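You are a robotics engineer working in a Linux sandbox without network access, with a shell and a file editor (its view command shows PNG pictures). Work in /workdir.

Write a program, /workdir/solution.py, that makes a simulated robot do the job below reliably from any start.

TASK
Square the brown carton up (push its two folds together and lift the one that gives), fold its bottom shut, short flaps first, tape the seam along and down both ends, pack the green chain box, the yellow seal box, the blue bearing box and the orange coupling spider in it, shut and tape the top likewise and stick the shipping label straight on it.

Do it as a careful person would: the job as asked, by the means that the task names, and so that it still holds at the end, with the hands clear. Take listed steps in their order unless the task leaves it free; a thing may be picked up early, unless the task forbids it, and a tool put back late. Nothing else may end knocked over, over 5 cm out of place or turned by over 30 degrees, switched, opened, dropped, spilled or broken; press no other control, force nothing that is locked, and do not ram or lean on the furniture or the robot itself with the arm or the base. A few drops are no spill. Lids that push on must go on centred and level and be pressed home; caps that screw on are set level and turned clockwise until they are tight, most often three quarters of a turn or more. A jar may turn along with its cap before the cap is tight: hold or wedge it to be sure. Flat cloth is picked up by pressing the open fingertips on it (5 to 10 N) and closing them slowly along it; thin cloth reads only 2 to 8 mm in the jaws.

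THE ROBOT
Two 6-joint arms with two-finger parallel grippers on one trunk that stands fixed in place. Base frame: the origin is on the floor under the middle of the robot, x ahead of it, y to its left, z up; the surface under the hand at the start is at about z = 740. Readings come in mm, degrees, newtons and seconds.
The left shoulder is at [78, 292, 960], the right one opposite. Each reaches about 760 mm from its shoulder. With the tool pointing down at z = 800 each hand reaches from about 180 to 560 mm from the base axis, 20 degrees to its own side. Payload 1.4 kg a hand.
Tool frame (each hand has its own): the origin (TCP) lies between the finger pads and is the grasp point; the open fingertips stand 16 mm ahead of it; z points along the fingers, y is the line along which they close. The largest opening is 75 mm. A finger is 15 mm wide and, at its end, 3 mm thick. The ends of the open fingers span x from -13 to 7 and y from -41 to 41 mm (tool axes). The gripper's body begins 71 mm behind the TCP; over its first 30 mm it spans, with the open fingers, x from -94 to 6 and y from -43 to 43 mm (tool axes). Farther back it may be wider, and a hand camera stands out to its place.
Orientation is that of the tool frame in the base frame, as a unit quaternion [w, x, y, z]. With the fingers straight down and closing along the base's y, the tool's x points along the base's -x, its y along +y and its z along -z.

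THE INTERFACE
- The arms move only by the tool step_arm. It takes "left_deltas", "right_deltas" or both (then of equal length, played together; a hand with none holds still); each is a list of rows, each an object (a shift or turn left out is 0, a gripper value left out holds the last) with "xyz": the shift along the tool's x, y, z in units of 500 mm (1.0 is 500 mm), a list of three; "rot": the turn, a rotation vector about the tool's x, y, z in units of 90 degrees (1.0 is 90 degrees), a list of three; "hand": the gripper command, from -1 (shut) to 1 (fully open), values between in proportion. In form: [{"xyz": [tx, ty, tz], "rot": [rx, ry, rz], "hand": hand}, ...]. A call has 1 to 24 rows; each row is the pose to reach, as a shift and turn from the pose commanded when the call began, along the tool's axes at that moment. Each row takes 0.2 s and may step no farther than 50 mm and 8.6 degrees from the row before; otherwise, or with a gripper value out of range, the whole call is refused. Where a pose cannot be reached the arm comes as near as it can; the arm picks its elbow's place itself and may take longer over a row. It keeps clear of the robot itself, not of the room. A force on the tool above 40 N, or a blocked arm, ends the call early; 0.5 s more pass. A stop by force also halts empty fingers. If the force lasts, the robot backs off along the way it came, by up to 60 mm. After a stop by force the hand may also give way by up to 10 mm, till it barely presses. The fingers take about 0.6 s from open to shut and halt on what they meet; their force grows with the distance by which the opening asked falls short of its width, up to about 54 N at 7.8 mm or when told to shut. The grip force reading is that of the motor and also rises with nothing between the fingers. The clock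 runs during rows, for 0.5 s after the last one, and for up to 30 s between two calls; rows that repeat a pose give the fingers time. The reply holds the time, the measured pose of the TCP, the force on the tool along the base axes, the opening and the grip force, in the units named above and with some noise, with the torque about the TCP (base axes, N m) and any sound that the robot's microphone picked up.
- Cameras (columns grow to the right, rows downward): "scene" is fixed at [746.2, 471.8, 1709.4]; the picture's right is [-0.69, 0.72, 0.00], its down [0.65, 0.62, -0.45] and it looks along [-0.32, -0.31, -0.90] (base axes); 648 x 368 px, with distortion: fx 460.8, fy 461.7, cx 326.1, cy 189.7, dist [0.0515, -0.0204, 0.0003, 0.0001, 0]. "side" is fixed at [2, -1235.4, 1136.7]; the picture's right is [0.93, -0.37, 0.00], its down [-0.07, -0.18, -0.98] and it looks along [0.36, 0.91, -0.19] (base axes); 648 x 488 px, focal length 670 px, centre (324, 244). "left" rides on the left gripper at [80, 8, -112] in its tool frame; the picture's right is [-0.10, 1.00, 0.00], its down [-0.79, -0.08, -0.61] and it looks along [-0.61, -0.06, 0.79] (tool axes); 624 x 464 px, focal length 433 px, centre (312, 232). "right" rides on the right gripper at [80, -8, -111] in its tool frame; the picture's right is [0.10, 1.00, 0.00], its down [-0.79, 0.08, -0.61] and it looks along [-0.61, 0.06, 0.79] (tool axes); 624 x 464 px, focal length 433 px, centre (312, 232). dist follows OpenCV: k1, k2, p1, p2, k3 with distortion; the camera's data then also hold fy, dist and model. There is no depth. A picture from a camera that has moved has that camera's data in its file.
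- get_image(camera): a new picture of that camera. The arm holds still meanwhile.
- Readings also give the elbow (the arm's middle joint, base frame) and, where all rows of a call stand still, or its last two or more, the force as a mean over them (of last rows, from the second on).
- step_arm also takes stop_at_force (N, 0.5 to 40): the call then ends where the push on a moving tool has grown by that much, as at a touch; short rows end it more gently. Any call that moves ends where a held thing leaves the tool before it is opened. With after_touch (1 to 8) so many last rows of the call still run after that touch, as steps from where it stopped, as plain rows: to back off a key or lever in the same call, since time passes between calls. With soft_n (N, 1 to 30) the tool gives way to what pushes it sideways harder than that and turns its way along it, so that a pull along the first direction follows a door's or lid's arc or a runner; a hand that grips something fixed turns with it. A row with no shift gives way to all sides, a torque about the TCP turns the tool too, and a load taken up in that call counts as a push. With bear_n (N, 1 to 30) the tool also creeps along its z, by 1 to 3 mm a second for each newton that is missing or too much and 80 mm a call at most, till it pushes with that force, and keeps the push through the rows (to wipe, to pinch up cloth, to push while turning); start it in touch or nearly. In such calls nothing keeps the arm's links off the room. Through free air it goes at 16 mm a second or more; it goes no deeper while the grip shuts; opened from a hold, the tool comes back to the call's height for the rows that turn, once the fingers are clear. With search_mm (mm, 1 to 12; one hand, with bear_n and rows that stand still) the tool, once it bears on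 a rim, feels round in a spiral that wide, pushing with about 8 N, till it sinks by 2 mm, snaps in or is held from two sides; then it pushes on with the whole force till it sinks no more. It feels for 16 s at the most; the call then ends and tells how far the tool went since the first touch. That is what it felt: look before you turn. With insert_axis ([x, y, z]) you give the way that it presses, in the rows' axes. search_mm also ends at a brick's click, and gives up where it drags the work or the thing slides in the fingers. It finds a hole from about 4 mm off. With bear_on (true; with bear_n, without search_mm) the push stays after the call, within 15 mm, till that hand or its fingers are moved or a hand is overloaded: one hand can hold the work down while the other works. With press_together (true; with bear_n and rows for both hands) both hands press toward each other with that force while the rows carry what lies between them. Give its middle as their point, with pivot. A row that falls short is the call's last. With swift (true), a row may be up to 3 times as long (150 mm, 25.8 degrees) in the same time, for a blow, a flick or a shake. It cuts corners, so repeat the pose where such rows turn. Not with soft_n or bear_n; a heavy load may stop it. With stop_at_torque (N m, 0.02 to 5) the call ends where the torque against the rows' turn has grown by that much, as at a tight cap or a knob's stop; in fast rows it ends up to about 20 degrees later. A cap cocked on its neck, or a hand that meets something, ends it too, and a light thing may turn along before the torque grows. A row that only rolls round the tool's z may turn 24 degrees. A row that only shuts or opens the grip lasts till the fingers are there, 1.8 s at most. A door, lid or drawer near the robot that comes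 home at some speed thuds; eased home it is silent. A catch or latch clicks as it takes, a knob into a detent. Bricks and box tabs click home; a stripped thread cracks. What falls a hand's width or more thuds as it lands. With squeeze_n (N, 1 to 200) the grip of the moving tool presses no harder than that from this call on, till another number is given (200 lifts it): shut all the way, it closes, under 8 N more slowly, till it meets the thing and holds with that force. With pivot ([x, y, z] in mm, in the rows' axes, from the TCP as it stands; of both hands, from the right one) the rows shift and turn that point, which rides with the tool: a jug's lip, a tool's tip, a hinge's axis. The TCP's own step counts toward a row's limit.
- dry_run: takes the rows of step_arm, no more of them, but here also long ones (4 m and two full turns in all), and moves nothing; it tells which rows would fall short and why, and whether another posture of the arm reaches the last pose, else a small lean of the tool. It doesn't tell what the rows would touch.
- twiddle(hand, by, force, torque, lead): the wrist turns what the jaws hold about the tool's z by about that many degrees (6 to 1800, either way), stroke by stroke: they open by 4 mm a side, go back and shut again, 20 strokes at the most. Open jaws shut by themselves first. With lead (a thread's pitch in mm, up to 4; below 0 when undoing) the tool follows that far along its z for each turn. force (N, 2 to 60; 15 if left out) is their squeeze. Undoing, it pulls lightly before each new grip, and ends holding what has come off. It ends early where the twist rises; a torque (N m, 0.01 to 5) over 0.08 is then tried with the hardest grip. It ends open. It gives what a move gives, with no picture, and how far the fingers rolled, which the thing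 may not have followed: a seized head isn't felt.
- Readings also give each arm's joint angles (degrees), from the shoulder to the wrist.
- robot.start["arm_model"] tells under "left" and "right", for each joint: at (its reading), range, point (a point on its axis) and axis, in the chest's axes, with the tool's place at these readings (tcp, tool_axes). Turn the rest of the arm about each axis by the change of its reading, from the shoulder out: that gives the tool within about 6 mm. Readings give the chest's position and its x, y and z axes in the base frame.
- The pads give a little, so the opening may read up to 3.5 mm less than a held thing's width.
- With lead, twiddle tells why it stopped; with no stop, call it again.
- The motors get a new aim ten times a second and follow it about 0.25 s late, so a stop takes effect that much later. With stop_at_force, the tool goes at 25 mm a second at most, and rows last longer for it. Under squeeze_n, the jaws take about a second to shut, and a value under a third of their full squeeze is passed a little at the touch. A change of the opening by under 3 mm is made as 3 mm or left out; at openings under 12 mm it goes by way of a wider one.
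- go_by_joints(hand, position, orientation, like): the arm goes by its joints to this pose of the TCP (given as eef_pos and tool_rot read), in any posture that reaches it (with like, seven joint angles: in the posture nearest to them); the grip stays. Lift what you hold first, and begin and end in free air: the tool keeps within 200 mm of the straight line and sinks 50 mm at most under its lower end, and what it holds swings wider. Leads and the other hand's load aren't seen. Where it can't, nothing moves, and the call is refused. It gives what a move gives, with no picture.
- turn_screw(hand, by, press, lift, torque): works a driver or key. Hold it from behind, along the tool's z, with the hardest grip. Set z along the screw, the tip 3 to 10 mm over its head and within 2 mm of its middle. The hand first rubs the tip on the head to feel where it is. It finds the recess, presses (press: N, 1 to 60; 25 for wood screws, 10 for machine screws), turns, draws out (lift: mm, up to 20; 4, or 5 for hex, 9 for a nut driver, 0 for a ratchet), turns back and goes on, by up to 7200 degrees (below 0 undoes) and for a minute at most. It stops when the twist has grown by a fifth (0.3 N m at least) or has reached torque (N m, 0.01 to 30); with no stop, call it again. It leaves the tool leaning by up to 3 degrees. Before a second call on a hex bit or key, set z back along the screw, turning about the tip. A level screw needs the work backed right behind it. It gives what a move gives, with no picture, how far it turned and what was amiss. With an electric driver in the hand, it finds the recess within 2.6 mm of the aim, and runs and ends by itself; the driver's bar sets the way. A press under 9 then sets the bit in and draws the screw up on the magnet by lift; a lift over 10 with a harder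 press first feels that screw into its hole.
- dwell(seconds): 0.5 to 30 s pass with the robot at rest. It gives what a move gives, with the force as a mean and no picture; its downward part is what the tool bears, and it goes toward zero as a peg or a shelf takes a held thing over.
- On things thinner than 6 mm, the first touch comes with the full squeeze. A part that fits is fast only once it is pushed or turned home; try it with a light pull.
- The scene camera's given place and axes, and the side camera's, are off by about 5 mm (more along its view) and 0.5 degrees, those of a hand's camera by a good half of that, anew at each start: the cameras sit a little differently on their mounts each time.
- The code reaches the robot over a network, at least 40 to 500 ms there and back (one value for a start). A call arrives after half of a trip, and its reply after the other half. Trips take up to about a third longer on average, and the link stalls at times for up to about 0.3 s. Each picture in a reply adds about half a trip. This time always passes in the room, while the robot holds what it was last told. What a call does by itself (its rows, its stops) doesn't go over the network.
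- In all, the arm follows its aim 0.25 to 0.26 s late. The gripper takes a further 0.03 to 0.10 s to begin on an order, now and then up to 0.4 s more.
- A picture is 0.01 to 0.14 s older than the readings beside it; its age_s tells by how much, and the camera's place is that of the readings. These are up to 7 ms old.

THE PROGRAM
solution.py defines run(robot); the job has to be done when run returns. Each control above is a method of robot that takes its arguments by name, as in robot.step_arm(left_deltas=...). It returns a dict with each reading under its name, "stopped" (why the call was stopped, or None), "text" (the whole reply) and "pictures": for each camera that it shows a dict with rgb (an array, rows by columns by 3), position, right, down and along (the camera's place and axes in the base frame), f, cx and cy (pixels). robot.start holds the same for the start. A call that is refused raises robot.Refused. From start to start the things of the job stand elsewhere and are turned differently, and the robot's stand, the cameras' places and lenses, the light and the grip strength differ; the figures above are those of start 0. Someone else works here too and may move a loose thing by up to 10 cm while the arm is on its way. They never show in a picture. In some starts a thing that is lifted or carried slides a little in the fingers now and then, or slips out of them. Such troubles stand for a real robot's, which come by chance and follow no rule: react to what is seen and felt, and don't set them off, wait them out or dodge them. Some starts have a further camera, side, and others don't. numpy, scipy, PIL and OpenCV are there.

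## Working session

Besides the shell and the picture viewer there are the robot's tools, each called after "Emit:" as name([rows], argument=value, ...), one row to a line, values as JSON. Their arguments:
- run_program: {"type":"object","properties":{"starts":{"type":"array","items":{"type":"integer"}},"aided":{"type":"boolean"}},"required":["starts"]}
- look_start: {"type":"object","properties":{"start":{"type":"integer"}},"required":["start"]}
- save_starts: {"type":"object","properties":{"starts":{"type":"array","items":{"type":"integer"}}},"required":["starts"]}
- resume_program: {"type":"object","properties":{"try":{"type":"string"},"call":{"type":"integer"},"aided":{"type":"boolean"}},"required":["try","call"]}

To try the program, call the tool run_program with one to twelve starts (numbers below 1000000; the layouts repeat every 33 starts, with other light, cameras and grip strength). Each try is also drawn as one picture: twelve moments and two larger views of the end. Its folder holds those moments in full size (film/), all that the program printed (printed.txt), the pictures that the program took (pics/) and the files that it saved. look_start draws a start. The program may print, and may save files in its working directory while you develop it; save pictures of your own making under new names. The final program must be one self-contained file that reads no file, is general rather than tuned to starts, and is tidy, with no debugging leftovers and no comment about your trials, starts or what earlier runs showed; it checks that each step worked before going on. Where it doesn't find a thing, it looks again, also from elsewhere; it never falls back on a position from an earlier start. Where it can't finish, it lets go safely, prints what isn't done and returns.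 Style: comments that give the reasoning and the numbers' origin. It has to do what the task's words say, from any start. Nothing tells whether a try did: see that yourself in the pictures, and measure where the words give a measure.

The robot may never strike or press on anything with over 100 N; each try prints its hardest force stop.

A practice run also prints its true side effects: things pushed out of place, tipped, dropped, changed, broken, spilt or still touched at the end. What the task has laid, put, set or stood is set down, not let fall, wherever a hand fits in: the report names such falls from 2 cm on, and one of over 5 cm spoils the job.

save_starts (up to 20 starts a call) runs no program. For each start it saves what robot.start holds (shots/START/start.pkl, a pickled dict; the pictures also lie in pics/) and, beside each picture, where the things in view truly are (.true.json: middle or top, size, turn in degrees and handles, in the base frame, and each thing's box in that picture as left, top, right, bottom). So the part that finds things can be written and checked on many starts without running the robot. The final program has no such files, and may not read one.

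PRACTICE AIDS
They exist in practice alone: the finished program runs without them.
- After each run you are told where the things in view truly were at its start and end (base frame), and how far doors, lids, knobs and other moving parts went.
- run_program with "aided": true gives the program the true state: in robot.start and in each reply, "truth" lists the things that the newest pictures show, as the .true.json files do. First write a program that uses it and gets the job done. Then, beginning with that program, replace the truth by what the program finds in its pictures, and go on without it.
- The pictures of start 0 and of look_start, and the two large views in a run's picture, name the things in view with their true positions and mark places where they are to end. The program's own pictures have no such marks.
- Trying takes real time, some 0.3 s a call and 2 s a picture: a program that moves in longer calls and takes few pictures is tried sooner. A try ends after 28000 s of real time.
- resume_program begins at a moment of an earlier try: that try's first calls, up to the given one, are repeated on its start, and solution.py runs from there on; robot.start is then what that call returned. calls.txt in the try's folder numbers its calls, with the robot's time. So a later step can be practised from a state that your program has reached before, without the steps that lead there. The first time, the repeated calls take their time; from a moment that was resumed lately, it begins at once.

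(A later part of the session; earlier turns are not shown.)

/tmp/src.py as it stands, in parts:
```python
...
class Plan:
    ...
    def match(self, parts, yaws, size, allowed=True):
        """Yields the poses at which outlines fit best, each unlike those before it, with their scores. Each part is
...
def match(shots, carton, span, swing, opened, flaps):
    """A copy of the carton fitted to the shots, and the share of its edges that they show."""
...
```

```bash
cd /workdir && cat src/z_dev.py && cat dev/all.py && cat dev/probe_gun.py && cat dev/tgun.py && cat dev/v.py && ls runs | tail -60
```

```text
import pickle,os,io,time,traceback
np.set_printoptions(precision=1,suppress=True,linewidth=200)
LOG=open('log.txt','w'); T0=time.time()
def P(*a): print(*a,file=LOG,flush=True)
class Counted:
    def __init__(s,r,n=0): s._r=r; s.n=n; s.start=r.start; s.Refused=r.Refused; s.truth={t['name']:t for t in r.start.get('truth',[])}; s.fresh=dict(s.truth); s.t=r.start.get('time_s',0)
    def __getattr__(s,k):
        f=getattr(s._r,k)
        def g(**a):
            s.n+=1; r=f(**a); T={t['name']:t for t in r.get('truth',[])}
            if k!='get_image' and 'left_eef_pos' in r:
                s.t=r['time_s']
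                ex={k_[:40]:v for k_,v in r.items() if not k_.startswith(('left_','right_','chest','left joints','right joints','hardest','stops so')) and k_ not in('arm_model','time_s','text','pictures','truth','stopped')}
                who='/'.join(fr.name for fr in traceback.extract_stack()[:-1] if fr.name not in('run','play','g','<module>','<listcomp>') and 'solution' in fr.filename)[-60:]
                with open('trace.txt','a') as f_: print(s.n,round(r['time_s']),who,*[f"{h[0].upper()}{np.round(r[h+'_eef_pos']).astype(int)} F{np.round(r[h+'_force']).astype(int)} g{r[h+'_grip_width']:.0f}" for h in('left','right')],r.get('stopped') or '',ex or '',file=f_)
                if r.get('stopped') or (ex and not(list(ex)==['heard'] and set(ex['heard'].split(', '))<={'rip','snap'})): P(' !',s.n,who[-40:],(r.get('stopped') or '')[:70],str(ex or '')[:130])
            s.truth.update(T); s.fresh=dict(s.fresh,**T) if k=='get_image' else T
            return r
        return g
class Pk(pickle.Pickler):
    def persistent_id(s,o):
        if isinstance(o,Counted): return 'ROBOT'
        if isinstance(o,type) and o.__name__ in('Rig','Arm','Box','Thing','Carton','Bench','Grasp','Aim','Shot','Pinched') : return o.__name__
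def dump(o,f):
    with open(f,'wb') as f: Pk(f).dump(o)
def load(f,robot=None):
    u=pickle.Unpickler(open(f,'rb')); u.persistent_load=lambda k: robot if k=='ROBOT' else globals()[k]; return u.load()
def mark(rig,name):
    rig.wait(0.5); dump((rig.robot.n,rig,rig.robot.truth),name+'.pkl')
    P('MARK',name,rig.robot.n,'t=%.0f real=%.0f'%(rig.robot.t,time.time()-T0))
_snap=snap; _si=Shot.__init__
def _init(s,arm,reading,rgb,hiding): _si(s,arm,reading,rgb,hiding); s.rgb=rgb
Shot.__init__=_init
def snap(rig,arm):
    s=_snap(rig,arm)
    with open('shots.pkl','ab') as f: pickle.dump((rig.robot.n,arm.name,s.reading,cv2.imencode('.jpg',s.rgb,[1,97])[1],s.hiding),f)
    return s
def spy(name,show):
    f=globals()[name]
    def g(*a,**k):
        r=f(*a,**k); P('  ',name,a[0].robot.n if isinstance(a[0],Rig) else '',show(r,*a,**k)); return r
    globals()[name]=g
def tr(rig,name):
    t=rig.robot.truth.get({'tape gun':'red tape gun','label feeder':'shipping label'}.get(name,name)); 
    return (np.round(t.get('centre',t.get('top'))).astype(int).tolist(),t['yaw']) if t else ''
def angles(rig):
    return ' '.join(''.join(w[0] for w in n.split()[2:])+f"={t['now']:.0f}" for n,t in sorted(rig.robot.truth.items()) if 'now' in t and 'carton' in n and (abs(t['now'])>2.5) and ('flap' in n or 'left wall' in n))
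_fit=fit; SHARE=[0]
def fit(*a,**k): SHARE[0]=_fit(*a,**k); return SHARE[0]
spy('sight',lambda r,rig,t,s:f'{t.name[:6]} {r} {SHARE[0]:.2f} {t.pose} {tr(rig,t.name)}')
spy('pick',lambda r,rig,a,t,g:f'{t.name[:6]} {r} g{a.opening:.0f}')
spy('put',lambda r,rig,a,p:f'{p}')
spy('watch',lambda r,rig,c,*a,**k:f'{SHARE[0]:.2f} {c.pose} op{c.opened} {np.round(c.flaps).astype(int) if c.flaps.any() else ""} | {angles(rig)}')
FROM=None; UNTIL=None; Thing.ground=TABLE
def run(robot):
    r=Counted(robot)
    try:
        if FROM:
            r.n,rig,T=load('/workdir/runs/'+FROM+'.pkl',r); r.truth=dict(T,**r.truth); rig.reply={}
            for a in rig.arms: a.adrift=getattr(a,'adrift',True)
        else: rig=Rig(r)
        main(rig)
    except Exception:
        P(traceback.format_exc()[-700:])
        try: mark(rig,'crash')
        except Exception: pass
def steps(rig,*L):
    for f in L:
        f(rig,*rig.things[-1:]); mark(rig,f.__name__)
def verbose(show):
    """log a line after every play()"""
    f=Rig.play
    def g(rig,*a,**k):
        r=f(rig,*a,**k); who=[fr.name for fr in traceback.extract_stack()[:-1] if 'solution' in fr.filename and fr.name not in('move','g','shift','grip')][-1]
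        if who not in('go',): P('   ',rig.robot.n,who,show(rig))
        return r
    Rig.play=g
def peek(rig,cam='scene'):
    rig.robot.get_image(camera=cam); c=rig.robot.truth.get('brown carton',{}); return f"{np.round(c.get('centre',0)).astype(int)} {angles(rig)}"
def gunlog():
    f=Stroke.roll
    def roll(s,*a,**k):
        rig=s.rig; n=len(rig.heard); e=f(s,*a,**k); r=s.held.point(ROLLER)-s.carton.middle-Z*(HINGE[LONG]+BOARD)
        P('     roll',rig.robot.n,np.round(a[-1]).astype(int).tolist(),np.round([r@s.along,r@heading(s.seam-90),r[2]]).astype(int).tolist(),round(e),*rig.heard[n:])
        return e
    Stroke.roll=roll
_measure=InHand.measure
def measure(s,rig,*a):
    r=_measure(s,rig,*a); P('   measure',rig.robot.n,r,'%.2f'%SHARE[0],s.slip); return r
InHand.measure=measure
spy('bare_stretches',lambda r,*a:r)
spy('roomiest',lambda r,*a:round(r[1])) if 0 else 0
spy('look_in',lambda r,*a:{k[:4]:round(v) for k,v in r.items()})
spy('draw_near',lambda r,rig,a,t,g:t.name)
spy('push_folds',lambda r,rig,c,t:f'tilt {t} {r}')
spy('stuck_label',lambda r,rig,c:f'{SHARE[0]:.2f} {r and r.pose} {label_place(c)} {tr(rig,"label feeder")}')
_pm=Pinched.measure
def pm(s,rig):
    r=_pm(s,rig); P('   pinched',rig.robot.n,r,'%.2f'%SHARE[0],s.slip,tr(rig,'label feeder')); return r
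Pinched.measure=pm
_run=Stroke.run
def srun(s):
    rig=s.rig; f=s.roll; L=[]
    def roll(*a,**k):
        n=len(rig.heard); e=f(*a,**k); r=s.held.point(ROLLER)-s.carton.middle-Z*(HINGE[LONG]+BOARD); h=' '.join(rig.heard[n:])
        L.append('%d/%d/%d'%(r@s.along,r@heading(s.seam-90),r[2])+'*'*h.count('rip')+'S'*h.count('snap')); return e
    s.roll=roll
    try: _run(s)
    finally: P('   stroke',rig.robot.n,*L[3:14]); P('         ',*L[14:])
Stroke.run=srun
print=lambda *a,_p=print,**k: _p(*a,**k) if 'file' in k else (_p(*a),P('PRINT',*a))
def main(rig):
    if not FROM: survey(rig); rig.k=0; P(np.array([rig.bench.front,rig.bench.right]),*[f'{t.name[:3]}{np.round(t.pose).astype(int)}' for t in rig.things]); mark(rig,'k0')
    if rig.carton is None: rig.gun,rig.feeder,*_,rig.carton=rig.things
    while rig.k<(UNTIL or len(JOB)):
        P('##',rig.k,JOB[rig.k][0]); attempt(rig,JOB[rig.k][1]); rig.k+=1; mark(rig,f'k{rig.k}')
    withdraw(rig); P('DONE',rig.doubts,peek(rig))
_lu=line_up
def line_up(t,*a):
    p=t.pose.copy(); r=_lu(t,*a); P('   line_up',r,'%.2f'%SHARE[0],t.pose-p); return r
import numpy as np
def show(r):
    print({k:r[k] for k in r if k.startswith('right_') and 'joint' not in k and 'elbow' not in k}, r.get('stopped'), r.get('heard'))
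    for t in r.get('truth',[]):
        if 'gun' in t['name']: print(t)
def run(robot):
    print(robot.start['text'][:300]); show(robot.start)
    for c in ('right','scene'):
        show(robot.get_image(camera=c))
import sys; sys.path.insert(0,'dev')
from v import *
from scipy.optimize import least_squares
def setup(d,pk_,lo,hi):
    rig=load(pk_); sh=shots(d,rig); ns=[n for n in sh if lo<n<hi]
    s=sh[ns[-1]]; arm=rig.right
    def res(q): return (arm.balls(q,22)[0][:26]-s.hiding[0][:26]).ravel()
    held=S.InHand(arm,S.TAPING_GRASP); st=S.Stroke(rig,rig.carton,held); a=st.aim(-st.END-25,25,12)
    arm.reading=least_squares(res,arm.ik(a.p,a.R)[0]).x-arm.offset
    for n in ns: sh[n].hiding=[p[:26] for p in sh[n].hiding]
    L=iter([sh[n] for n in ns]); S.look=lambda *a,**k: next(L)
    return rig,held,st,[sh[n] for n in ns]
if __name__=='__main__':
    rig,held,st,sh=setup(sys.argv[1],sys.argv[2],int(sys.argv[3]),int(sys.argv[4]))
    r0=held.point(S.ROLLER)-st.top
    print(held.measure(rig,rig.carton,(0,0)),held.slip,[s.wobble for s in sh],rig.carton.flaps)
    r=held.point(S.ROLLER)-st.top; print([round(x@S.heading(st.seam-90),1) for x in (r0,r)])
    ims=[]
    for s in sh:
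        u,v=S.project(s.camera,held.point(S.vec(60,-40,29))[None])[0][0].astype(int)
        big=cv2.resize(s.rgb,None,fx=2,fy=2,interpolation=cv2.INTER_CUBIC); b=S.Blocks(held.blocks()); i,l,n=b.edges(s,s.camera,3)
        for x,y in S.project(s.camera,b.place(i,l))[0]: cv2.circle(big,(int(2*x+1),int(2*y+1)),1,(0,255,255),-1)
        ims.append(cv2.copyMakeBorder(big,400,400,400,400,0)[2*v+80:2*v+720,2*u+60:2*u+740])
    mont(ims,2,1)
import sys,os,pickle,glob,types,numpy as np,cv2
src=''.join(open(f).read() for f in sorted(glob.glob('/workdir/src/[a-y]_*.py')))
S=types.ModuleType('S'); exec(compile(src,'src','exec'),S.__dict__)
open('/tmp/src.py','w').write(src); S.Thing.ground=740.
_si=S.Shot.__init__
def _init(s,arm,reading,rgb,hiding): _si(s,arm,reading,rgb,hiding); s.rgb=rgb
S.Shot.__init__=_init
np.set_printoptions(precision=1,suppress=True,linewidth=200)
def pk(f):
    f=open(f,'rb'); L=[]
    while True:
        try: L.append(pickle.load(f))
        except EOFError: return L
def q_of(arm,pc):
    # joint readings from the picture's own camera data
    place=np.array(pc['position']); A=np.array([pc['right'],pc['down'],pc['along']]).T
    q0=np.array([0,0,100,70,90,0.]); c,a=arm.camera(q0,np.zeros(6)); p,R=arm.fk(q0)
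    tool=A@a.T@R
    return arm.ik(place-tool@(R.T@(c-p)),tool)[0]
def draw(shot,blocks,col=(0,255,255),im=None,sp=4):
    im=shot.rgb.copy() if im is None else im
    cam=shot.camera; i,l,n=blocks.edges(shot,cam,sp)
    if len(i):
        for u,v in S.project(cam,blocks.place(i,l))[0]: im[int(round(v)),int(round(u))]=col
    return im
def mont(ims,cols,sc=1,f='/tmp/m.png'):
    ims=[cv2.resize(i,None,fx=sc,fy=sc,interpolation=cv2.INTER_AREA if sc<1 else cv2.INTER_CUBIC) for i in ims]
    h=max(i.shape[0] for i in ims); w=max(i.shape[1] for i in ims)
    M=np.zeros((h*((len(ims)+cols-1)//cols),w*cols,3),np.uint8)
    for j,i in enumerate(ims): M[h*(j//cols):h*(j//cols)+i.shape[0],w*(j%cols):w*(j%cols)+i.shape[1]]=i
    cv2.imwrite(f,M[...,::-1])
NOB=(np.zeros((1,3)),np.zeros(1))
def over(d):
    sh,cal,c0,c,T=pickle.load(open(f'/workdir/runs/{d}/over.pkl','rb')); arms={h:S.Arm(h) for h in('left','right')}
    for a,k in zip(arms.values(),cal): a.offset,a.seat,a.mount,a.bench_tone=k
    return arms,[S.Shot(arms[h],q,rgb,hid) for h,q,rgb,hid in sh],c,T
def ortho(shots,low,high,cell,z,yaw=0,org=(0,0),mode='median'):
    pl=S.Plan(low,high,cell); P=np.dstack([pl.xy@S.turn(S.Z*yaw)[:2,:2].T+org,np.full(pl.xy.shape[:2],z)]); L=[]
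    for s in shots:
        uv=S.project(s.camera,P.reshape(-1,3))[0].reshape(pl.xy.shape); im=np.float32(s.sample(s.rgb,uv)); im[~S.lookup(s.clear,uv)]=np.nan; L.append(im)
    import warnings; warnings.simplefilter('ignore')
    return np.ascontiguousarray(np.uint8(np.nan_to_num(np.nanmedian(L,0)))[::-1,::-1])
import json
def truth(st):
    T={}
    for f in sorted(glob.glob(f'/workdir/shots/{st}/pics/*.true.json')):
        j=json.load(open(f)); j=j if isinstance(j,list) else next(v for v in j.values() if isinstance(v,list))
        T.update({t['name']:t for t in j})
    return T
def layout(st):
    """a Rig with the true layout of a start (bench edges and card guessed)"""
    from fake import Fake
    T=truth(st); rig=S.Rig(Fake(st)); c=T.get('carton leaflet')
    B=json.load(open('/workdir/dev/benches.json')).get(str(st))
    rig.bench=S.Bench(*B[:3]); x,y,yaw=B[3:]; ax=S.turn(S.Z*yaw); le=ax@S.turn(S.Y*26)
    rig.fixtures+=[S.Box(S.vec(x,y,740)+le@S.vec(15,0,150),(20,215,152),le),S.Box(S.vec(x,y,740)+ax@S.vec(115,0,60),(85,215,60),ax)]
    for n in ('tape gun','label feeder',*S.GOODS):
        t=S.Thing(n); tt=T[{'tape gun':'red tape gun','label feeder':'shipping label'}.get(n,n)]
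        t.pose[:]=*tt.get('centre',tt.get('top'))[:2],tt['yaw']+90*('label' in n)
        if n=='tape gun': t.pose[:2]+=(t.axes@[30.5,9.5,0])[:2]
        rig.things.append(t)
    tt=T['brown carton']; rig.things.append(S.Carton((*(np.array(tt['centre'][:2])+75*S.heading(tt['yaw'])[:2]),tt['yaw'])))
    return rig
def load(f):
    u=pickle.Unpickler(open('/workdir/runs/'+f+'.pkl','rb')); u.persistent_load=lambda k: None if k=='ROBOT' else getattr(S,k); return u.load()[1]
def shots(d,rig):
    return {n:S.Shot(getattr(rig,h),q,cv2.imdecode(j,1),hid) for n,h,q,j,hid in pk(f'/workdir/runs/{d}/shots.pkl')}
067_start3
067_start6
068_start3
069_start29
070_start29
071_start0
071_start1
071_start10
071_start12
071_start18
071_start20
071_start24
072_start12
072_start18
072_start20
072_start21
072_start24
072_start27
072_start29
072_start3
072_start5
072_start8
073_start35
073_start37
073_start40
073_start42
073_start44
073_start46
073_start47
073_start48
073_start49
073_start50
074_start47
075_start48
076_start33
076_start34
076_start39
076_start52
076_start55
076_start56
076_start58
076_start59
076_start61
076_start63
076_start64
076_start65
077_start69
077_start71
077_start72
077_start74
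077_start76
077_start78
077_start84
077_start86
077_start87
077_start90
077_start93
077_start95
078_start86
079_start86
```

```bash
cd /workdir && cat src/b_arm.py && cat dev/pm.py && ls runs/077_start86 runs/077_start86/pics | head -120 && cat runs/077_start86/printed.txt
```

```text
# ----------------------------------------------------------------------------------------------------------------- arms

# Link lengths and joint ranges as robot.start["arm_model"] gives them (its third joint is fixed).
UPPER_ARM, FOREARM, FOREARM_BEND = 264.0, math.hypot(245, 60), math.degrees(math.atan2(60, 245))
RANGE = vec([-148, 173], [-88, 118], [2, 175], [-88, 88], [2, 178], [-118, 118])
JOINTS = [0, 1, 3, 4, 5, 6]
# N m per radian that each joint gives way, from the lag of the readings under known loads.
STIFFNESS = vec(270, 220, 220, 12.3, 12.3, 11)
FINGERTIP = vec(1, 0, 16)


def hand_balls(opening):
    """Balls (x, y, z, radius; tool frame) that cover the fingers, the gripper's body and its camera."""
    w = opening / 2
    fingers = [(x, side * (w + y), z, r) for side in (-1, 1)
               for x, y, z, r in ((0, 2, 8, 8), (-8, 5, -14, 16), (-22, 8, -42, 26), (-62, 8, -54, 24))]
    return vec(*fingers, (-22, 0, -88, 40), (-66, 0, -88, 40), (-44, 0, -135, 33),
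               (20, 0, -124, 13), (48, 0, -120, 13), (82, 0, -114, 24))


# Among an arm's balls (12 of the links, then those of the hand, then the load's): the hand without its fingertips.
HAND_BODY = np.r_[14:16, 18:26]


class Arm:
    """One arm's kinematics and state. Postures and poses are the true ones, not the readings: the arm's joints
    are off by `offset`, its base is shifted and tilted by `seat`, and its camera by `mount`."""

    def __init__(self, name):
        self.name = name
        self.side = 1 if name == 'left' else -1
        self.base = vec(60, 300 * self.side, 960)
        self.offset, self.seat, self.mount, self.trim = np.zeros((4, 6))
        self.held, self.grasp, self.load = None, None, np.zeros((0, 4))
        self.reading = self.aim = self.force = None
        self.opening, self.adrift = 75.0, False
        self.bench_tone = vec(4.8, 0.55, 0.58)

    @property
    def q(self):
        return self.reading + self.offset

    @property
    def pose(self):
        return self.fk(self.q)

    @property
    def tip(self):
        p, R = self.pose
        return p + R @ FINGERTIP

    def fk(self, q):
        """The true TCP and tool axes for one posture or many."""
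        p, R = self.chain(q)
        tilt = turn(self.seat[3:])
        return self.base + self.seat[:3] + (p - self.base) @ tilt.T, tilt @ R

    def chain(self, q, links=False):
        """TCP and tool axes as the robot reckons them; with links, also balls that cover the arm."""
        q = np.moveaxis(np.asarray(q, float), -1, 0)[..., None]
        azimuth, yaw, roll = -self.side * q[0], -self.side * (90 - q[4]), -self.side * q[5]
        out, across = cos(azimuth) * X + sin(azimuth) * Y, cos(azimuth) * Y - sin(azimuth) * X

        def lean(angle):
            return sin(angle) * out + cos(angle) * Z

        shoulder = self.base + 20 * out
        elbow = shoulder + UPPER_ARM * lean(q[1])
        pitch_joint = elbow + FOREARM * lean(q[1] + q[2] - FOREARM_BEND)
        ahead, under = lean(q[1] + q[2] + q[3]), lean(q[1] + q[2] + q[3] + 90)
        wrist = pitch_joint + 74 * ahead
        z = cos(yaw) * ahead + sin(yaw) * across
        x = cos(roll) * under + sin(roll) * np.cross(z, under)
        p, R = wrist + 166.3 * z + 44 * x, np.stack([x, np.cross(z, x), z], -1)
        if not links:
            return p, R
        knee = elbow + 60 * lean(q[1] + q[2] - 90)
        balls = [shoulder + (elbow - shoulder) * t for t in (0, .25, .5, .75, 1)]
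        balls += [knee + (pitch_joint - knee) * t for t in (0, .25, .5, .75, 1)] + [wrist, wrist - 58 * under]
        return p, R, np.stack(balls, -2)

    def ik(self, p, R):
        """Posture for a pose, and how many degrees it has to spare (below 0: out of reach)."""
        tilt = turn(self.seat[3:])
        x, y, z = np.moveaxis(tilt.T @ R, -1, 0)
        w = (p - self.base - self.seat[:3]) @ tilt - 166.3 * z - 44 * x
        azimuth = np.arctan2(w[..., 1], w[..., 0])
        c, s = np.cos(azimuth), np.sin(azimuth)
        yaw = np.arcsin(np.clip(z[..., 1] * c - z[..., 0] * s, -1, 1))
        dip = np.arctan2(-z[..., 2], z[..., 0] * c + z[..., 1] * s)
        under = -np.stack([c * np.sin(dip), s * np.sin(dip), np.cos(dip)], -1)
        roll = np.arctan2(-(under * y).sum(-1), (under * x).sum(-1))
        a, b = norm(w[..., :2]) - 20 - 74 * np.cos(dip), w[..., 2] + 74 * np.sin(dip)
        span = np.hypot(a, b)
        bend = np.arccos(np.clip((span ** 2 - UPPER_ARM ** 2 - FOREARM ** 2) / (2 * UPPER_ARM * FOREARM), -1, 1))
        lift = np.arctan2(a, b) - np.arctan2(FOREARM * np.sin(bend), UPPER_ARM + FOREARM * np.cos(bend))
        elbow = bend + math.radians(FOREARM_BEND)
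        q = np.degrees(np.stack([-self.side * azimuth, lift, elbow, dip - lift - elbow + np.pi / 2,
                                 np.pi / 2 + self.side * yaw, -self.side * roll], -1))
        spare = np.minimum(q - RANGE[:, 0], RANGE[:, 1] - q).min(-1)
        return q, np.minimum(spare, UPPER_ARM + FOREARM - span)

    def give(self, q, point, force):
        """How far the joints give way when the hand pushes with this force at this point."""
        p, R = self.fk(q + np.vstack([np.zeros(6), np.eye(6) * 0.01]))
        moved = p + R @ (R[0].T @ (point - p[0]))
        lever = (moved[1:] - moved[0]) / math.radians(0.01) / 1000
        return np.degrees(lever @ force / STIFFNESS)

    def balls(self, q, opening=None):
        """Centres and radii of balls that cover the arm, the hand and what it holds."""
        p, R = self.fk(q)
        links = self.chain(q, links=True)[2]
        hand = np.vstack([hand_balls(self.opening if opening is None else opening), self.load])
        centres = p[..., None, :] + hand[:, :3] @ np.swapaxes(R, -1, -2)
        return np.concatenate([links, centres], -2), np.r_[[42] * 5, [38] * 5, 35, 35, hand[:, 3]]

    @property
    def screen(self):
        """The balls that may hide things from the other hand's camera; what it holds is there to be seen."""
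        centres, radii = self.balls(self.q)
        return centres[:26], radii[:26]

    def camera(self, q, mount=None):
        """Place and axes (right, down, along) of the hand's camera."""
        mount = self.mount if mount is None else mount
        p, R = self.fk(q)
        axes = frame(vec(-.607, -.061 * self.side, .792), x=vec(-.1 * self.side, .995, 0))
        # The mount's turn is taken about the fingertips, so that it leaves their place in the picture alone.
        twist = turn(mount[3:])
        place = FINGERTIP + twist @ (vec(80, 8 * self.side, -111.5) + mount[:3] - FINGERTIP)
        return p + R @ place, R @ twist @ axes
# montage of a try's pictures by number: pm.py run scale cols n n n
from v import *
d,sc,cols,*ns=sys.argv[1:]; ims=[]
for n in ns:
    im=np.ascontiguousarray(cv2.imread(glob.glob(f'/workdir/runs/{d}/pics/{int(n):03d}_*.png')[0])[...,::-1]); cv2.putText(im,n,(5,30),0,1,(0,255,255),2); ims.append(im)
mont(ims,int(cols),float(sc))
runs/077_start86:
calls.txt
film
film.png
pics
printed.txt
solution.py

runs/077_start86/pics:
000_left.json
000_left.png
000_right.json
000_right.png
000_scene.json
000_scene.png
000_side.json
000_side.png
004_left.json
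004_left.png
006_left.json
006_left.png
009_left.json
009_left.png
011_left.json
011_left.png
015_right.json
015_right.png
018_right.json
018_right.png
020_right.json
020_right.png
023_right.json
023_right.png
030_right.json
030_right.png
032_right.json
032_right.png
035_right.json
035_right.png
039_right.json
039_right.png
042_right.json
042_right.png
046_right.json
046_right.png
049_right.json
049_right.png
051_right.json
051_right.png
057_left.json
057_left.png
059_left.json
059_left.png
062_left.json
062_left.png
064_left.json
064_left.png
067_left.json
067_left.png
069_left.json
069_left.png
072_left.json
072_left.png
074_left.json
074_left.png
079_right.json
079_right.png
082_right.json
082_right.png
098_left.json
098_left.png
100_left.json
100_left.png
117_left.json
117_left.png
119_left.json
119_left.png
128_left.json
128_left.png
130_left.json
130_left.png
133_left.json
133_left.png
150_left.json
150_left.png
152_left.json
152_left.png
165_left.json
165_left.png
167_left.json
167_left.png
182_left.json
182_left.png
184_right.json
184_right.png
209_left.json
209_left.png
211_right.json
211_right.png
231_left.json
231_left.png
233_right.json
233_right.png
267_left.json
267_left.png
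269_right.json
269_right.png
280_left.json
280_left.png
282_right.json
282_right.png
293_left.json
293_left.png
296_right.json
296_right.png
306_left.json
306_left.png
308_right.json
308_right.png
352_left.json
Trying again: the tape gun slipped out of the fingers.
Trying again: the tape gun slipped out of the fingers.
Trying again: the tape gun was not found.
Stopped: the tape gun was not found. Not done: tape the bottom seam; stand it on its bottom; pack the goods; turn the carton for its top short flaps; fold the top short flaps; turn the carton for its top long flaps; fold the top long flaps; tape the top seam; turn the carton for the label; stick the label on; put the tape gun back.
```

```bash
cd /workdir && for d in runs/07[1236]_*; do echo -n "$(basename $d): "; grep -h 'measure' $d/log.txt | awk '{$1=""; printf "%s |", $0}' | sed 's/  */ /g'; echo; done | cut -c1-330
```

```text
071_start0:  182 main/attempt/fold_short_flaps/move stopped in row 5 (left hand): the held thing left the tool; the comman {'stopped in row 5 (left hand)': 'the held thing left the tool; the commanded pose is now the measured one'} | 273 True 0.84 [-0.7 0.5 4.4 0.1 2.2 -0.9] | 597 True 0.74 [ 0.7 0.1 0.4 -0.9 0.2 -0.9] |
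071_start1:  268 False 0.64 [-21.9 2.1 -2. -1.7 2.4 0.9] | 272 False 0.57 [-27.9 -9.5 -4.9 -1.6 5.9 -0.4] | 504 main/attempt/fold_short_flaps/move stopped in row 6 (left hand): the held thing left the tool; the comman {'stopped in row 6 (left hand)': 'the held thing left the tool; the commanded pose is now the measured one'} | 5
071_start10:  276 True 0.76 [ 1.7 1.8 3. -0.6 1.5 -1.1] | 562 False 0.65 [-0.3 -5.7 -1.9 -4.6 1.7 0.8] | 566 True 0.71 [-1. -7.5 -0.3 0.6 0.3 1.2] |
071_start12:  333 False 0.71 [14. 7.5 -0.2 0.3 6. 2.8] | 337 True 0.76 [-3.2 -1.6 -0.3 0.5 1.6 -0.8] | 680 True 0.66 [-3.1 -0.1 -0.2 -1.9 2.6 -1.2] |
071_start18:  171 main/attempt/fold_short_flaps/move stopped in row 5 (right hand): the held thing left the tool; the comma {'stopped in row 5 (right hand)': 'the held thing left the tool; the commanded pose is now the measured one'} | 185 main/attempt/fold_short_flaps/move stopped in row 5 (right hand): the held thing left the 
071_start20:  312 True 0.67 [-2.5 -1.5 -1.6 -0.9 1.6 -1.6] |
071_start24: 
072_start12:  367 True 0.73 [-6.2 -3. -5.6 -2.7 3.1 -0.4] | 566 main/attempt/fold_short_flaps/move stopped in row 4 (right hand): the held thing left the tool; the comma {'stopped in row 4 (right hand)': 'the held thing left the tool; the commanded pose is now the measured one'} | 578 main/attempt/fold_short_flaps/move stopped i
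072_start18:  295 True 0.68 [-3.6 6. -1.9 0.1 1.5 -3. ] | 658 True 0.63 [-3.3 -0.3 4.9 -1.1 1.8 -0.4] |
072_start20:  220 main/attempt/fold_short_flaps/move stopped in row 6 (right hand): the held thing left the tool; the comma {'stopped in row 6 (right hand)': 'the held thing left the tool; the commanded pose is now the measured one'} | 304 True 0.71 [-4.8 -1.3 0.4 -2.9 1.9 -1.4] | 594 True 0.66 [-2.7 -5.1 -0.4 -1.8 2.4 -0.7] |
072_start21:  268 True 0.71 [-6.8 -2. 2.2 -0.5 2.4 -0.9] | 495 main/attempt/fold_short_flaps/move stopped in row 5 (right hand): the held thing left the tool; the comma {'stopped in row 5 (right hand)': 'the held thing left the tool; the commanded pose is now the measured one'} | 579 False 0.54 [-5.4 -2.8 0.9 0.1 6. -0. ] | 583 
072_start24:  320 True 0.67 [-0.9 -0.1 -4.6 -2.2 3. -0.5] | 610 True 0.64 [-1.3 1.1 -6.6 0.2 0.2 -0.9] |
072_start27:  292 main/attempt/fold_short_flaps/move stopped in row 4 (right hand): the held thing left the tool; the comma {'stopped in row 4 (right hand)': 'the held thing left the tool; the commanded pose is now the measured one'} | 305 main/attempt/fold_short_flaps/move stopped in row 4 (right hand): the held thing left the 
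072_start29:  327 True 0.76 [-2.5 0.1 1.8 -0.3 -0.1 -0. ] | 631 True 0.77 [ 7.9 3.3 1.3 -0.9 0.9 -0.1] |
072_start3:  234 main/attempt/fold_short_flaps/move stopped in row 5 (left hand): the held thing left the tool; the comman {'stopped in row 5 (left hand)': 'the held thing left the tool; the commanded pose is now the measured one'} | 317 True 0.67 [ 3.2 -3.3 -4.4 1. 0. 1.5] | 492 main/attempt/pack/carry_in/pick/shift stopped in 
072_start5:  183 main/attempt/fold_short_flaps/move stopped in row 4 (left hand): the held thing left the tool; the comman {'stopped in row 4 (left hand)': 'the held thing left the tool; the commanded pose is now the measured one'} | 195 main/attempt/fold_short_flaps/move stopped in row 4 (right hand): the held thing left the to
072_start8:  269 main/attempt/fold_short_flaps/move stopped in row 5 (left hand): the held thing left the tool; the comman {'stopped in row 5 (left hand)': 'the held thing left the tool; the commanded pose is now the measured one'} | 350 True 0.79 [-3.3 0.1 4.8 -0.3 1.3 0.7] | 550 main/attempt/fold_short_flaps/move stopped in ro
073_start35:  267 False 0.62 [ 2.2 3.1 0.5 -2.4 1.4 -0.6] | 271 True 0.69 [ 3. 4.4 1.8 0.9 1.5 -1.2] | 576 True 0.75 [-1.8 3.2 2.5 -1.3 0.9 -1.9] |
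073_start37:  165 main/attempt/fold_short_flaps/move stopped in row 6 (right hand): the held thing left the tool; the comma {'stopped in row 6 (right hand)': 'the held thing left the tool; the commanded pose is now the measured one'} | 178 main/attempt/fold_short_flaps/move stopped in row 5 (left hand): the held thing left the t
073_start40:  217 main/attempt/fold_short_flaps/move stopped in row 5 (left hand): the held thing left the tool; the comman {'stopped in row 5 (left hand)': 'the held thing left the tool; the commanded pose is now the measured one'} | 229 main/attempt/fold_short_flaps/move stopped in row 6 (right hand): the held thing left the t
073_start42:  116 n/attempt/clear_the_way/set_aside/put/go stopped in row 15 (left hand): the held thing left the tool; the comma {'stopped in row 15 (left hand)': 'the held thing left the tool; the commanded pose is now the measured one'} | 219 main/attempt/fold_short_flaps/move stopped in row 4 (left hand): the held thing left
073_start44:  213 main/attempt/fold_short_flaps/move stopped in row 5 (right hand): the held thing left the tool; the comma {'stopped in row 5 (right hand)': 'the held thing left the tool; the commanded pose is now the measured one'} | 227 main/attempt/fold_short_flaps/move stopped in row 4 (left hand): the held thing left the t
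073_start46:  234 main/attempt/fold_short_flaps/move stopped in row 4 (left hand): the held thing left the tool; the comman {'stopped in row 4 (left hand)': 'the held thing left the tool; the commanded pose is now the measured one'} | 330 True 0.82 [-3.2 -6.8 -2.6 -0.5 0.6 -0.5] | 488 main/attempt/pack/carry_in/stow/go stopped i
073_start47:  215 main/attempt/fold_short_flaps/move stopped in row 5 (left hand): the held thing left the tool; the comman {'stopped in row 5 (left hand)': 'the held thing left the tool; the commanded pose is now the measured one'} | 302 True 0.63 [-8.2 -5.9 3.8 -1.7 2.4 -0.7] | 380 True 0.59 [-4.7 -4.9 5.8 -0.9 2. 1.3] | 665 F
073_start48:  185 main/attempt/fold_short_flaps/move stopped in row 5 (right hand): the held thing left the tool; the comma {'stopped in row 5 (right hand)': 'the held thing left the tool; the commanded pose is now the measured one'} | 264 True 0.75 [-3.3 0.7 4.5 -0.6 1.8 -1.5] | 366 tempt/pack/carry_in/set_aside/pick/shift stop
073_start49:  335 False 0.60 [-5.7 -8.4 -1.9 -1.8 2.3 1.4] | 339 False 0.62 [-10.6 -14.2 4.3 -2.5 5.3 1.8] | 634 True 0.64 [-3.6 -1.6 2.7 -0.9 -3. -0.3] |
073_start50:  199 main/attempt/fold_short_flaps/move stopped in row 7 (right hand): the held thing left the tool; the comma {'stopped in row 7 (right hand)': 'the held thing left the tool; the commanded pose is now the measured one'} | 292 True 0.75 [-3.7 3.2 -5.2 -1. 3.5 -1.2] | 605 False 0.66 [-13.4 -4.2 -3.1 -0.7 5.6 -0.6] | 
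076_start33:  183 main/attempt/fold_short_flaps/move stopped in row 6 (right hand): the held thing left the tool; the comma {'stopped in row 6 (right hand)': 'the held thing left the tool; the commanded pose is now the measured one'} | 196 main/attempt/fold_short_flaps/move stopped in row 4 (right hand): the held thing left the 
076_start34:  86 n/attempt/clear_the_way/set_aside/put/go stopped in row 20 (left hand): the held thing left the tool; the comma {'stopped in row 20 (left hand)': 'the held thing left the tool; the commanded pose is now the measured one'} | 281 True 0.66 [ 0.7 -0.1 5.1 -0.9 1.9 -0.5] | 568 False 0.55 [-10.8 -13.2 0.8 -2.2 2.3 2.
076_start39:  198 main/attempt/fold_short_flaps/move stopped in row 4 (right hand): the held thing left the tool; the comma {'stopped in row 4 (right hand)': 'the held thing left the tool; the commanded pose is now the measured one'} | 279 True 0.63 [-1.8 1.1 2.1 -1.2 1.1 -1. ] |
076_start52:  197 main/attempt/fold_short_flaps/move stopped in row 5 (right hand): the held thing left the tool; the comma {'stopped in row 5 (right hand)': 'the held thing left the tool; the commanded pose is now the measured one'} | 211 main/attempt/fold_short_flaps/move stopped in row 4 (left hand): the held thing left the t
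076_start55:  205 main/attempt/fold_short_flaps/move stopped in row 6 (left hand): the held thing left the tool; the comman {'stopped in row 6 (left hand)': 'the held thing left the tool; the commanded pose is now the measured one'} | 313 True 0.75 [-4.2 -1.2 0.4 -0.4 2.3 -0.1] | 512 main/attempt/fold_short_flaps/move stopped in
076_start56:  281 True 0.65 [-0.1 -1.1 -0.1 -0.4 1.2 0.7] | 565 True 0.82 [ 2.3 4.9 6. -0.2 1.7 -1.6] |
076_start58:  269 True 0.67 [ 2.7 2.2 6. -1.7 1.9 -0.5] | 354 True 0.60 [-1.5 -2.5 1.7 -2.1 1. 0.6] | 462 main/attempt/pack/carry_in/stow/go stopped in row 13 (left hand): the held thing left the tool; the comma {'heard': 'thud', 'stopped in row 13 (left hand)': 'the held thing left the tool; the commanded pose is now the measur
076_start59:  322 True 0.65 [-2.8 -0.9 3.2 -1.3 1.9 -0.1] | 525 main/attempt/fold_short_flaps/move stopped in row 4 (right hand): the held thing left the tool; the comma {'stopped in row 4 (right hand)': 'the held thing left the tool; the commanded pose is now the measured one'} | 611 True 0.75 [-1.8 -0. 1.4 -0.2 1. 0.7] |
076_start61:  229 main/attempt/fold_short_flaps/move stopped in row 5 (left hand): the held thing left the tool; the comman {'stopped in row 5 (left hand)': 'the held thing left the tool; the commanded pose is now the measured one'} | 322 False 0.58 [ 3.4 0.8 -1.2 -1.6 6.6 -1.1] | 326 True 0.74 [ 2.7 -0.7 -2.8 0.5 0.4 -0.5] | 53
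076_start63:  274 True 0.78 [-0.1 -1.1 -0.6 -0.1 1.5 -0.1] | 482 main/attempt/fold_short_flaps/move stopped in row 4 (right hand): the held thing left the tool; the comma {'stopped in row 4 (right hand)': 'the held thing left the tool; the commanded pose is now the measured one'} | 569 main/attempt/tape_seam/srun/go stopped in r
076_start64:  298 True 0.77 [-3.2 -0.9 2.1 1.3 1.2 -0.1] | 505 main/attempt/fold_short_flaps/move stopped in row 4 (right hand): the held thing left the tool; the comma {'stopped in row 4 (right hand)': 'the held thing left the tool; the commanded pose is now the measured one'} | 598 True 0.72 [ 1.1 -3.1 2.3 -2.3 1.9 0.9] |
076_start65:  94 tempt/clear_the_way/set_aside/pick/shift stopped in row 4 (left hand): the held thing left the tool; the comman {'stopped in row 4 (left hand)': 'the held thing left the tool; the commanded pose is now the measured one'} | 218 main/attempt/fold_short_flaps/move stopped in row 4 (right hand): the held thing left 
```

```bash
cd /workdir && sed -n 295,365p runs/077_start86/calls.txt | cut -c1-200; ls runs/077_start86/pics | grep png | sed -n '50,80p' | tr '\n' ' '; cat runs/078_start86/printed.txt | cut -c1-400; cat runs/079_start86/printed.txt | cut -c1-400; ls runs/079_start86/pics | tail
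```

```text
295 616.4 s step_arm
296 617.4 s step_arm
297 618.3 s step_arm
298 619.3 s step_arm
299 620.3 s step_arm
300 621.2 s step_arm
301 622.2 s step_arm
302 623.4 s step_arm
303 624.7 s step_arm
304 626.3 s step_arm
305 627.9 s step_arm
306 629.0 s step_arm
307 631.8 s step_arm
308 635.7 s step_arm
309 641.5 s step_arm
310 641.8 s get_image
311 647.5 s step_arm
312 647.8 s get_image
313 655.0 s step_arm
314 660.5 s step_arm
315 663.7 s step_arm
316 663.9 s get_image
317 667.2 s step_arm
318 667.5 s get_image
319 668.9 s step_arm
320 670.2 s step_arm
321 671.8 s step_arm
322 673.6 s step_arm
323 675.4 s step_arm
324 676.7 s step_arm
325 677.8 s go_by_joints
326 679.3 s step_arm
327 679.6 s get_image
328 682.5 s step_arm
329 682.8 s get_image
330 686.4 s step_arm
331 686.6 s get_image
332 688.0 s step_arm
333 689.4 s step_arm
334 690.9 s step_arm
335 692.7 s step_arm
336 694.2 s step_arm
337 701.2 s step_arm
338 706.4 s step_arm
339 708.1 s step_arm
340 709.3 s step_arm
341 710.4 s go_by_joints
342 714.7 s step_arm
343 715.0 s get_image
344 717.6 s step_arm
345 717.8 s get_image
346 724.0 s step_arm
347 724.3 s get_image
348 726.9 s step_arm
349 727.1 s get_image
350 735.2 s step_arm
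351 736.4 s step_arm
352 740.8 s step_arm
353 742.5 s step_arm
354 745.1 s step_arm
355 746.6 s step_arm
356 749.2 s step_arm
357 750.3 s step_arm
358 751.5 s step_arm
359 752.6 s step_arm
360 753.8 s step_arm
361 754.9 s step_arm
362 758.3 s step_arm
363 761.1 s step_arm
364 762.3 s step_arm
365 764.7 s step_arm
280_left.png 282_right.png 293_left.png 296_right.png 306_left.png 308_right.png 352_left.png 355_right.png 359_right.png 361_right.png 370_right.png 373_right.png 375_right.png 387_left.png 389_left.png 392_left.png 394_left.png 431_left.png 433_left.png 435_left.png 437_left.png 440_right.png 442_right.png 444_right.png 446_right.png 448_left.png 451_right.png 454_right.png 456_right.png 458_right.png 461_right.png time_s: 706.4
left_eef_pos: [241.2, 331.5, 1230.1]
left_tool_rot: [0.457, -0.067, 0.886, 0.046]
left_force: [0.5, 0.8, -0.3]
left_torque: [0.03, 0.02, -0.01]
left_grip_width: 75.0
left_grip_force: 0.2
left_joint angles: [-8.8, -30.6, 0.0, 74.7, 81.2, 90.9, -0.7]
left_elbow: [-53.0, 282.1, 1187.2]
ri
{'right_eef_pos': [586.8, -31.7, 1167.2], 'right_tool_rot': [0.549, -0.489, 0.629, 0.253], 'right_force': [-2.9, -1.4, -5.5], 'right_torque': [-0.1, 0.19, -0.04], 'right_grip_width': 21.5, 'right_grip_force': 55.4} None None
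{'name': 'red tape gun', 'centre': [618.0, -14.0, 1132.0], 'size': [307.0, 125.0, 58.0], 'yaw': -15.0, 'tilt': 92, 'foot_top_z': [968.0, 1296.0], 'handles': [[583.0, -3.0, 1220.0]]}
{} None None
{'name': 'red tape gun', 'centre': [618.0, -14.0, 1132.0], 'size': [307.0, 125.0, 58.0], 'yaw': -16.0, 'tilt': 91, 'foot_top_z': [968.0, 1296.0], 'handles': [[583.0, -2.0, 1220.0]]}
{} None None
{'name': 'red tape gun', 'centre': [618.0, -14.0, 1132.0], 'size': [307.0, 125.0, 58.0], 'yaw': -16.0, 'tilt': 91, 'foot_top_z': [968.0, 1296.0], 'handles': [[583.0, -2.0, 1220.0]]}
taken
{'right_eef_pos': [572.0, -26.3, 1155.3], 'right_tool_rot': [0.548, -0.493, 0.626, 0.255], 'right_force': [-0.2, -0.6, -3.9], 'right_torque': [-0.11, 0.19, -0.02], 'right_grip_width': 21.5, 'right_grip_force': 54.9} None None
{'name': 'red tape gun', 'centre': [602.0, -8.0, 1119.0], 'size': [307.0, 125.0, 58.0], 'yaw': -18.0, 'tilt': 91, 'foot_top_z': [956.0, 1283.0], 'handles': [[567.0, 4.0, 1207.0]]}
{} None None
{'name': 'red tape gun', 'centre': [602.0, -8.0, 1119.0], 'size': [307.0, 125.0, 58.0], 'yaw': -18.0, 'tilt': 91, 'foot_top_z': [956.0, 1283.0], 'handles': [[567.0, 4.0, 1207.0]]}
{} None None
{'name': 'red tape gun', 'centre': [602.0, -8.0, 1119.0], 'size': [307.0, 125.0, 58.0], 'yaw': -19.0, 'tilt': 91, 'foot_top_z': [956.0, 1283.0], 'handles': [[567.0, 4.0, 1207.0]]}
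390_left.json
390_left.png
391_right.json
391_right.png
392_scene.json
392_scene.png
```

```bash
cd /workdir && for d in runs/07[1236]_*; do echo -n "$(basename $d): "; grep -h '^   *measure ' $d/log.txt | awk '{$1=""; printf "%s |", $0}' | sed 's/  */ /g; s/True/T/g; s/False/F/g'; echo; done | grep F | cut -c1-300; python3 - <<'E'
import re,glob,numpy as np
L=[]
for f in glob.glob('/workdir/runs/07[1236]_*/log.txt'):
    for l in open(f):
        m=re.match(r'\s+measure \d+ True [\d.]+ \[(.*)\]',l)
        if m: L.append([float(x) for x in m.group(1).split()])
L=np.array(L); np.set_printoptions(precision=1,suppress=True)
print(len(L),L.mean(0),L.std(0),L.min(0),L.max(0))
E
cd dev && python3 pm.py 077_start86 0.62 3 359 361 375 387 389 392; 
```

```text
071_start1:  268 F 0.64 [-21.9 2.1 -2. -1.7 2.4 0.9] | 272 F 0.57 [-27.9 -9.5 -4.9 -1.6 5.9 -0.4] | 609 F 0.63 [-5.6 -9. -8.4 -3.2 1.9 0.8] | 613 T 0.77 [ 1.1 -1.3 -4.3 0.8 0.7 -0.5] |
071_start10:  276 T 0.76 [ 1.7 1.8 3. -0.6 1.5 -1.1] | 562 F 0.65 [-0.3 -5.7 -1.9 -4.6 1.7 0.8] | 566 T 0.71 [-1. -7.5 -0.3 0.6 0.3 1.2] |
071_start12:  333 F 0.71 [14. 7.5 -0.2 0.3 6. 2.8] | 337 T 0.76 [-3.2 -1.6 -0.3 0.5 1.6 -0.8] | 680 T 0.66 [-3.1 -0.1 -0.2 -1.9 2.6 -1.2] |
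071_start18:  268 F 0.63 [-13.3 1.4 3.2 -2.5 3.7 -2.2] | 272 T 0.73 [-11.2 -0.1 -0.5 0.6 0.5 -0.8] | 693 T 0.77 [-0.2 -2.6 -2.7 0.7 0.6 0.7] |
072_start21:  268 T 0.71 [-6.8 -2. 2.2 -0.5 2.4 -0.9] | 579 F 0.54 [-5.4 -2.8 0.9 0.1 6. -0. ] | 583 T 0.63 [-8.2 -5.4 1.2 0. -0.1 0.2] |
073_start35:  267 F 0.62 [ 2.2 3.1 0.5 -2.4 1.4 -0.6] | 271 T 0.69 [ 3. 4.4 1.8 0.9 1.5 -1.2] | 576 T 0.75 [-1.8 3.2 2.5 -1.3 0.9 -1.9] |
073_start42:  314 F 0.67 [-5.1 -8.1 -2.1 -2.3 5. 1.6] | 318 F 0.64 [-1.1 -1.9 0.6 -2.9 4.2 0.4] | 665 T 0.74 [-12.7 -2.7 1.6 -0.5 -1.5 0.5] |
073_start47:  302 T 0.63 [-8.2 -5.9 3.8 -1.7 2.4 -0.7] | 380 T 0.59 [-4.7 -4.9 5.8 -0.9 2. 1.3] | 665 F 0.65 [-1.1 2. 2.9 -1.8 3.2 -1.5] | 669 T 0.75 [-2. -2.6 2.6 -1. -1.2 -0.1] |
073_start49:  335 F 0.60 [-5.7 -8.4 -1.9 -1.8 2.3 1.4] | 339 F 0.62 [-10.6 -14.2 4.3 -2.5 5.3 1.8] | 634 T 0.64 [-3.6 -1.6 2.7 -0.9 -3. -0.3] |
073_start50:  292 T 0.75 [-3.7 3.2 -5.2 -1. 3.5 -1.2] | 605 F 0.66 [-13.4 -4.2 -3.1 -0.7 5.6 -0.6] | 609 F 0.62 [ 0.7 3.5 -0.8 0.1 4.1 -0.9] |
076_start34:  281 T 0.66 [ 0.7 -0.1 5.1 -0.9 1.9 -0.5] | 568 F 0.55 [-10.8 -13.2 0.8 -2.2 2.3 2.3] | 572 F 0.48 [ 1.9 -2.2 6.8 -1.1 6.6 -0.1] |
076_start52:  294 F 0.65 [-3.1 -1.8 -3.7 -2.3 3.9 -0. ] | 298 T 0.75 [ 0.5 2.9 2.9 -0.2 2.3 -0.3] | 631 T 0.81 [ 1.1 -1.2 -0.7 0.6 0.6 0.5] |
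076_start61:  322 F 0.58 [ 3.4 0.8 -1.2 -1.6 6.6 -1.1] | 326 T 0.74 [ 2.7 -0.7 -2.8 0.5 0.4 -0.5] | 624 T 0.63 [-0.2 -0.3 -3.7 -0.1 -0.7 -1.3] |
076_start65:  299 T 0.83 [ 3.9 -2.7 -7.5 0.6 -0.1 0.1] | 594 F 0.64 [-30.7 -23.4 -12.2 -1.5 2.7 4. ] | 598 T 0.66 [-4.2 -4.6 -3.8 -2.4 4.4 0.8] |
72 [-1.3 -0.7  1.  -0.7  1.3 -0.4] [4.4 3.9 3.6 1.1 1.4 0.9] [-12.7  -8.3  -7.5  -2.9  -3.3  -4.2] [14.3 19.9  9.5  1.5  4.4  1.5]
```

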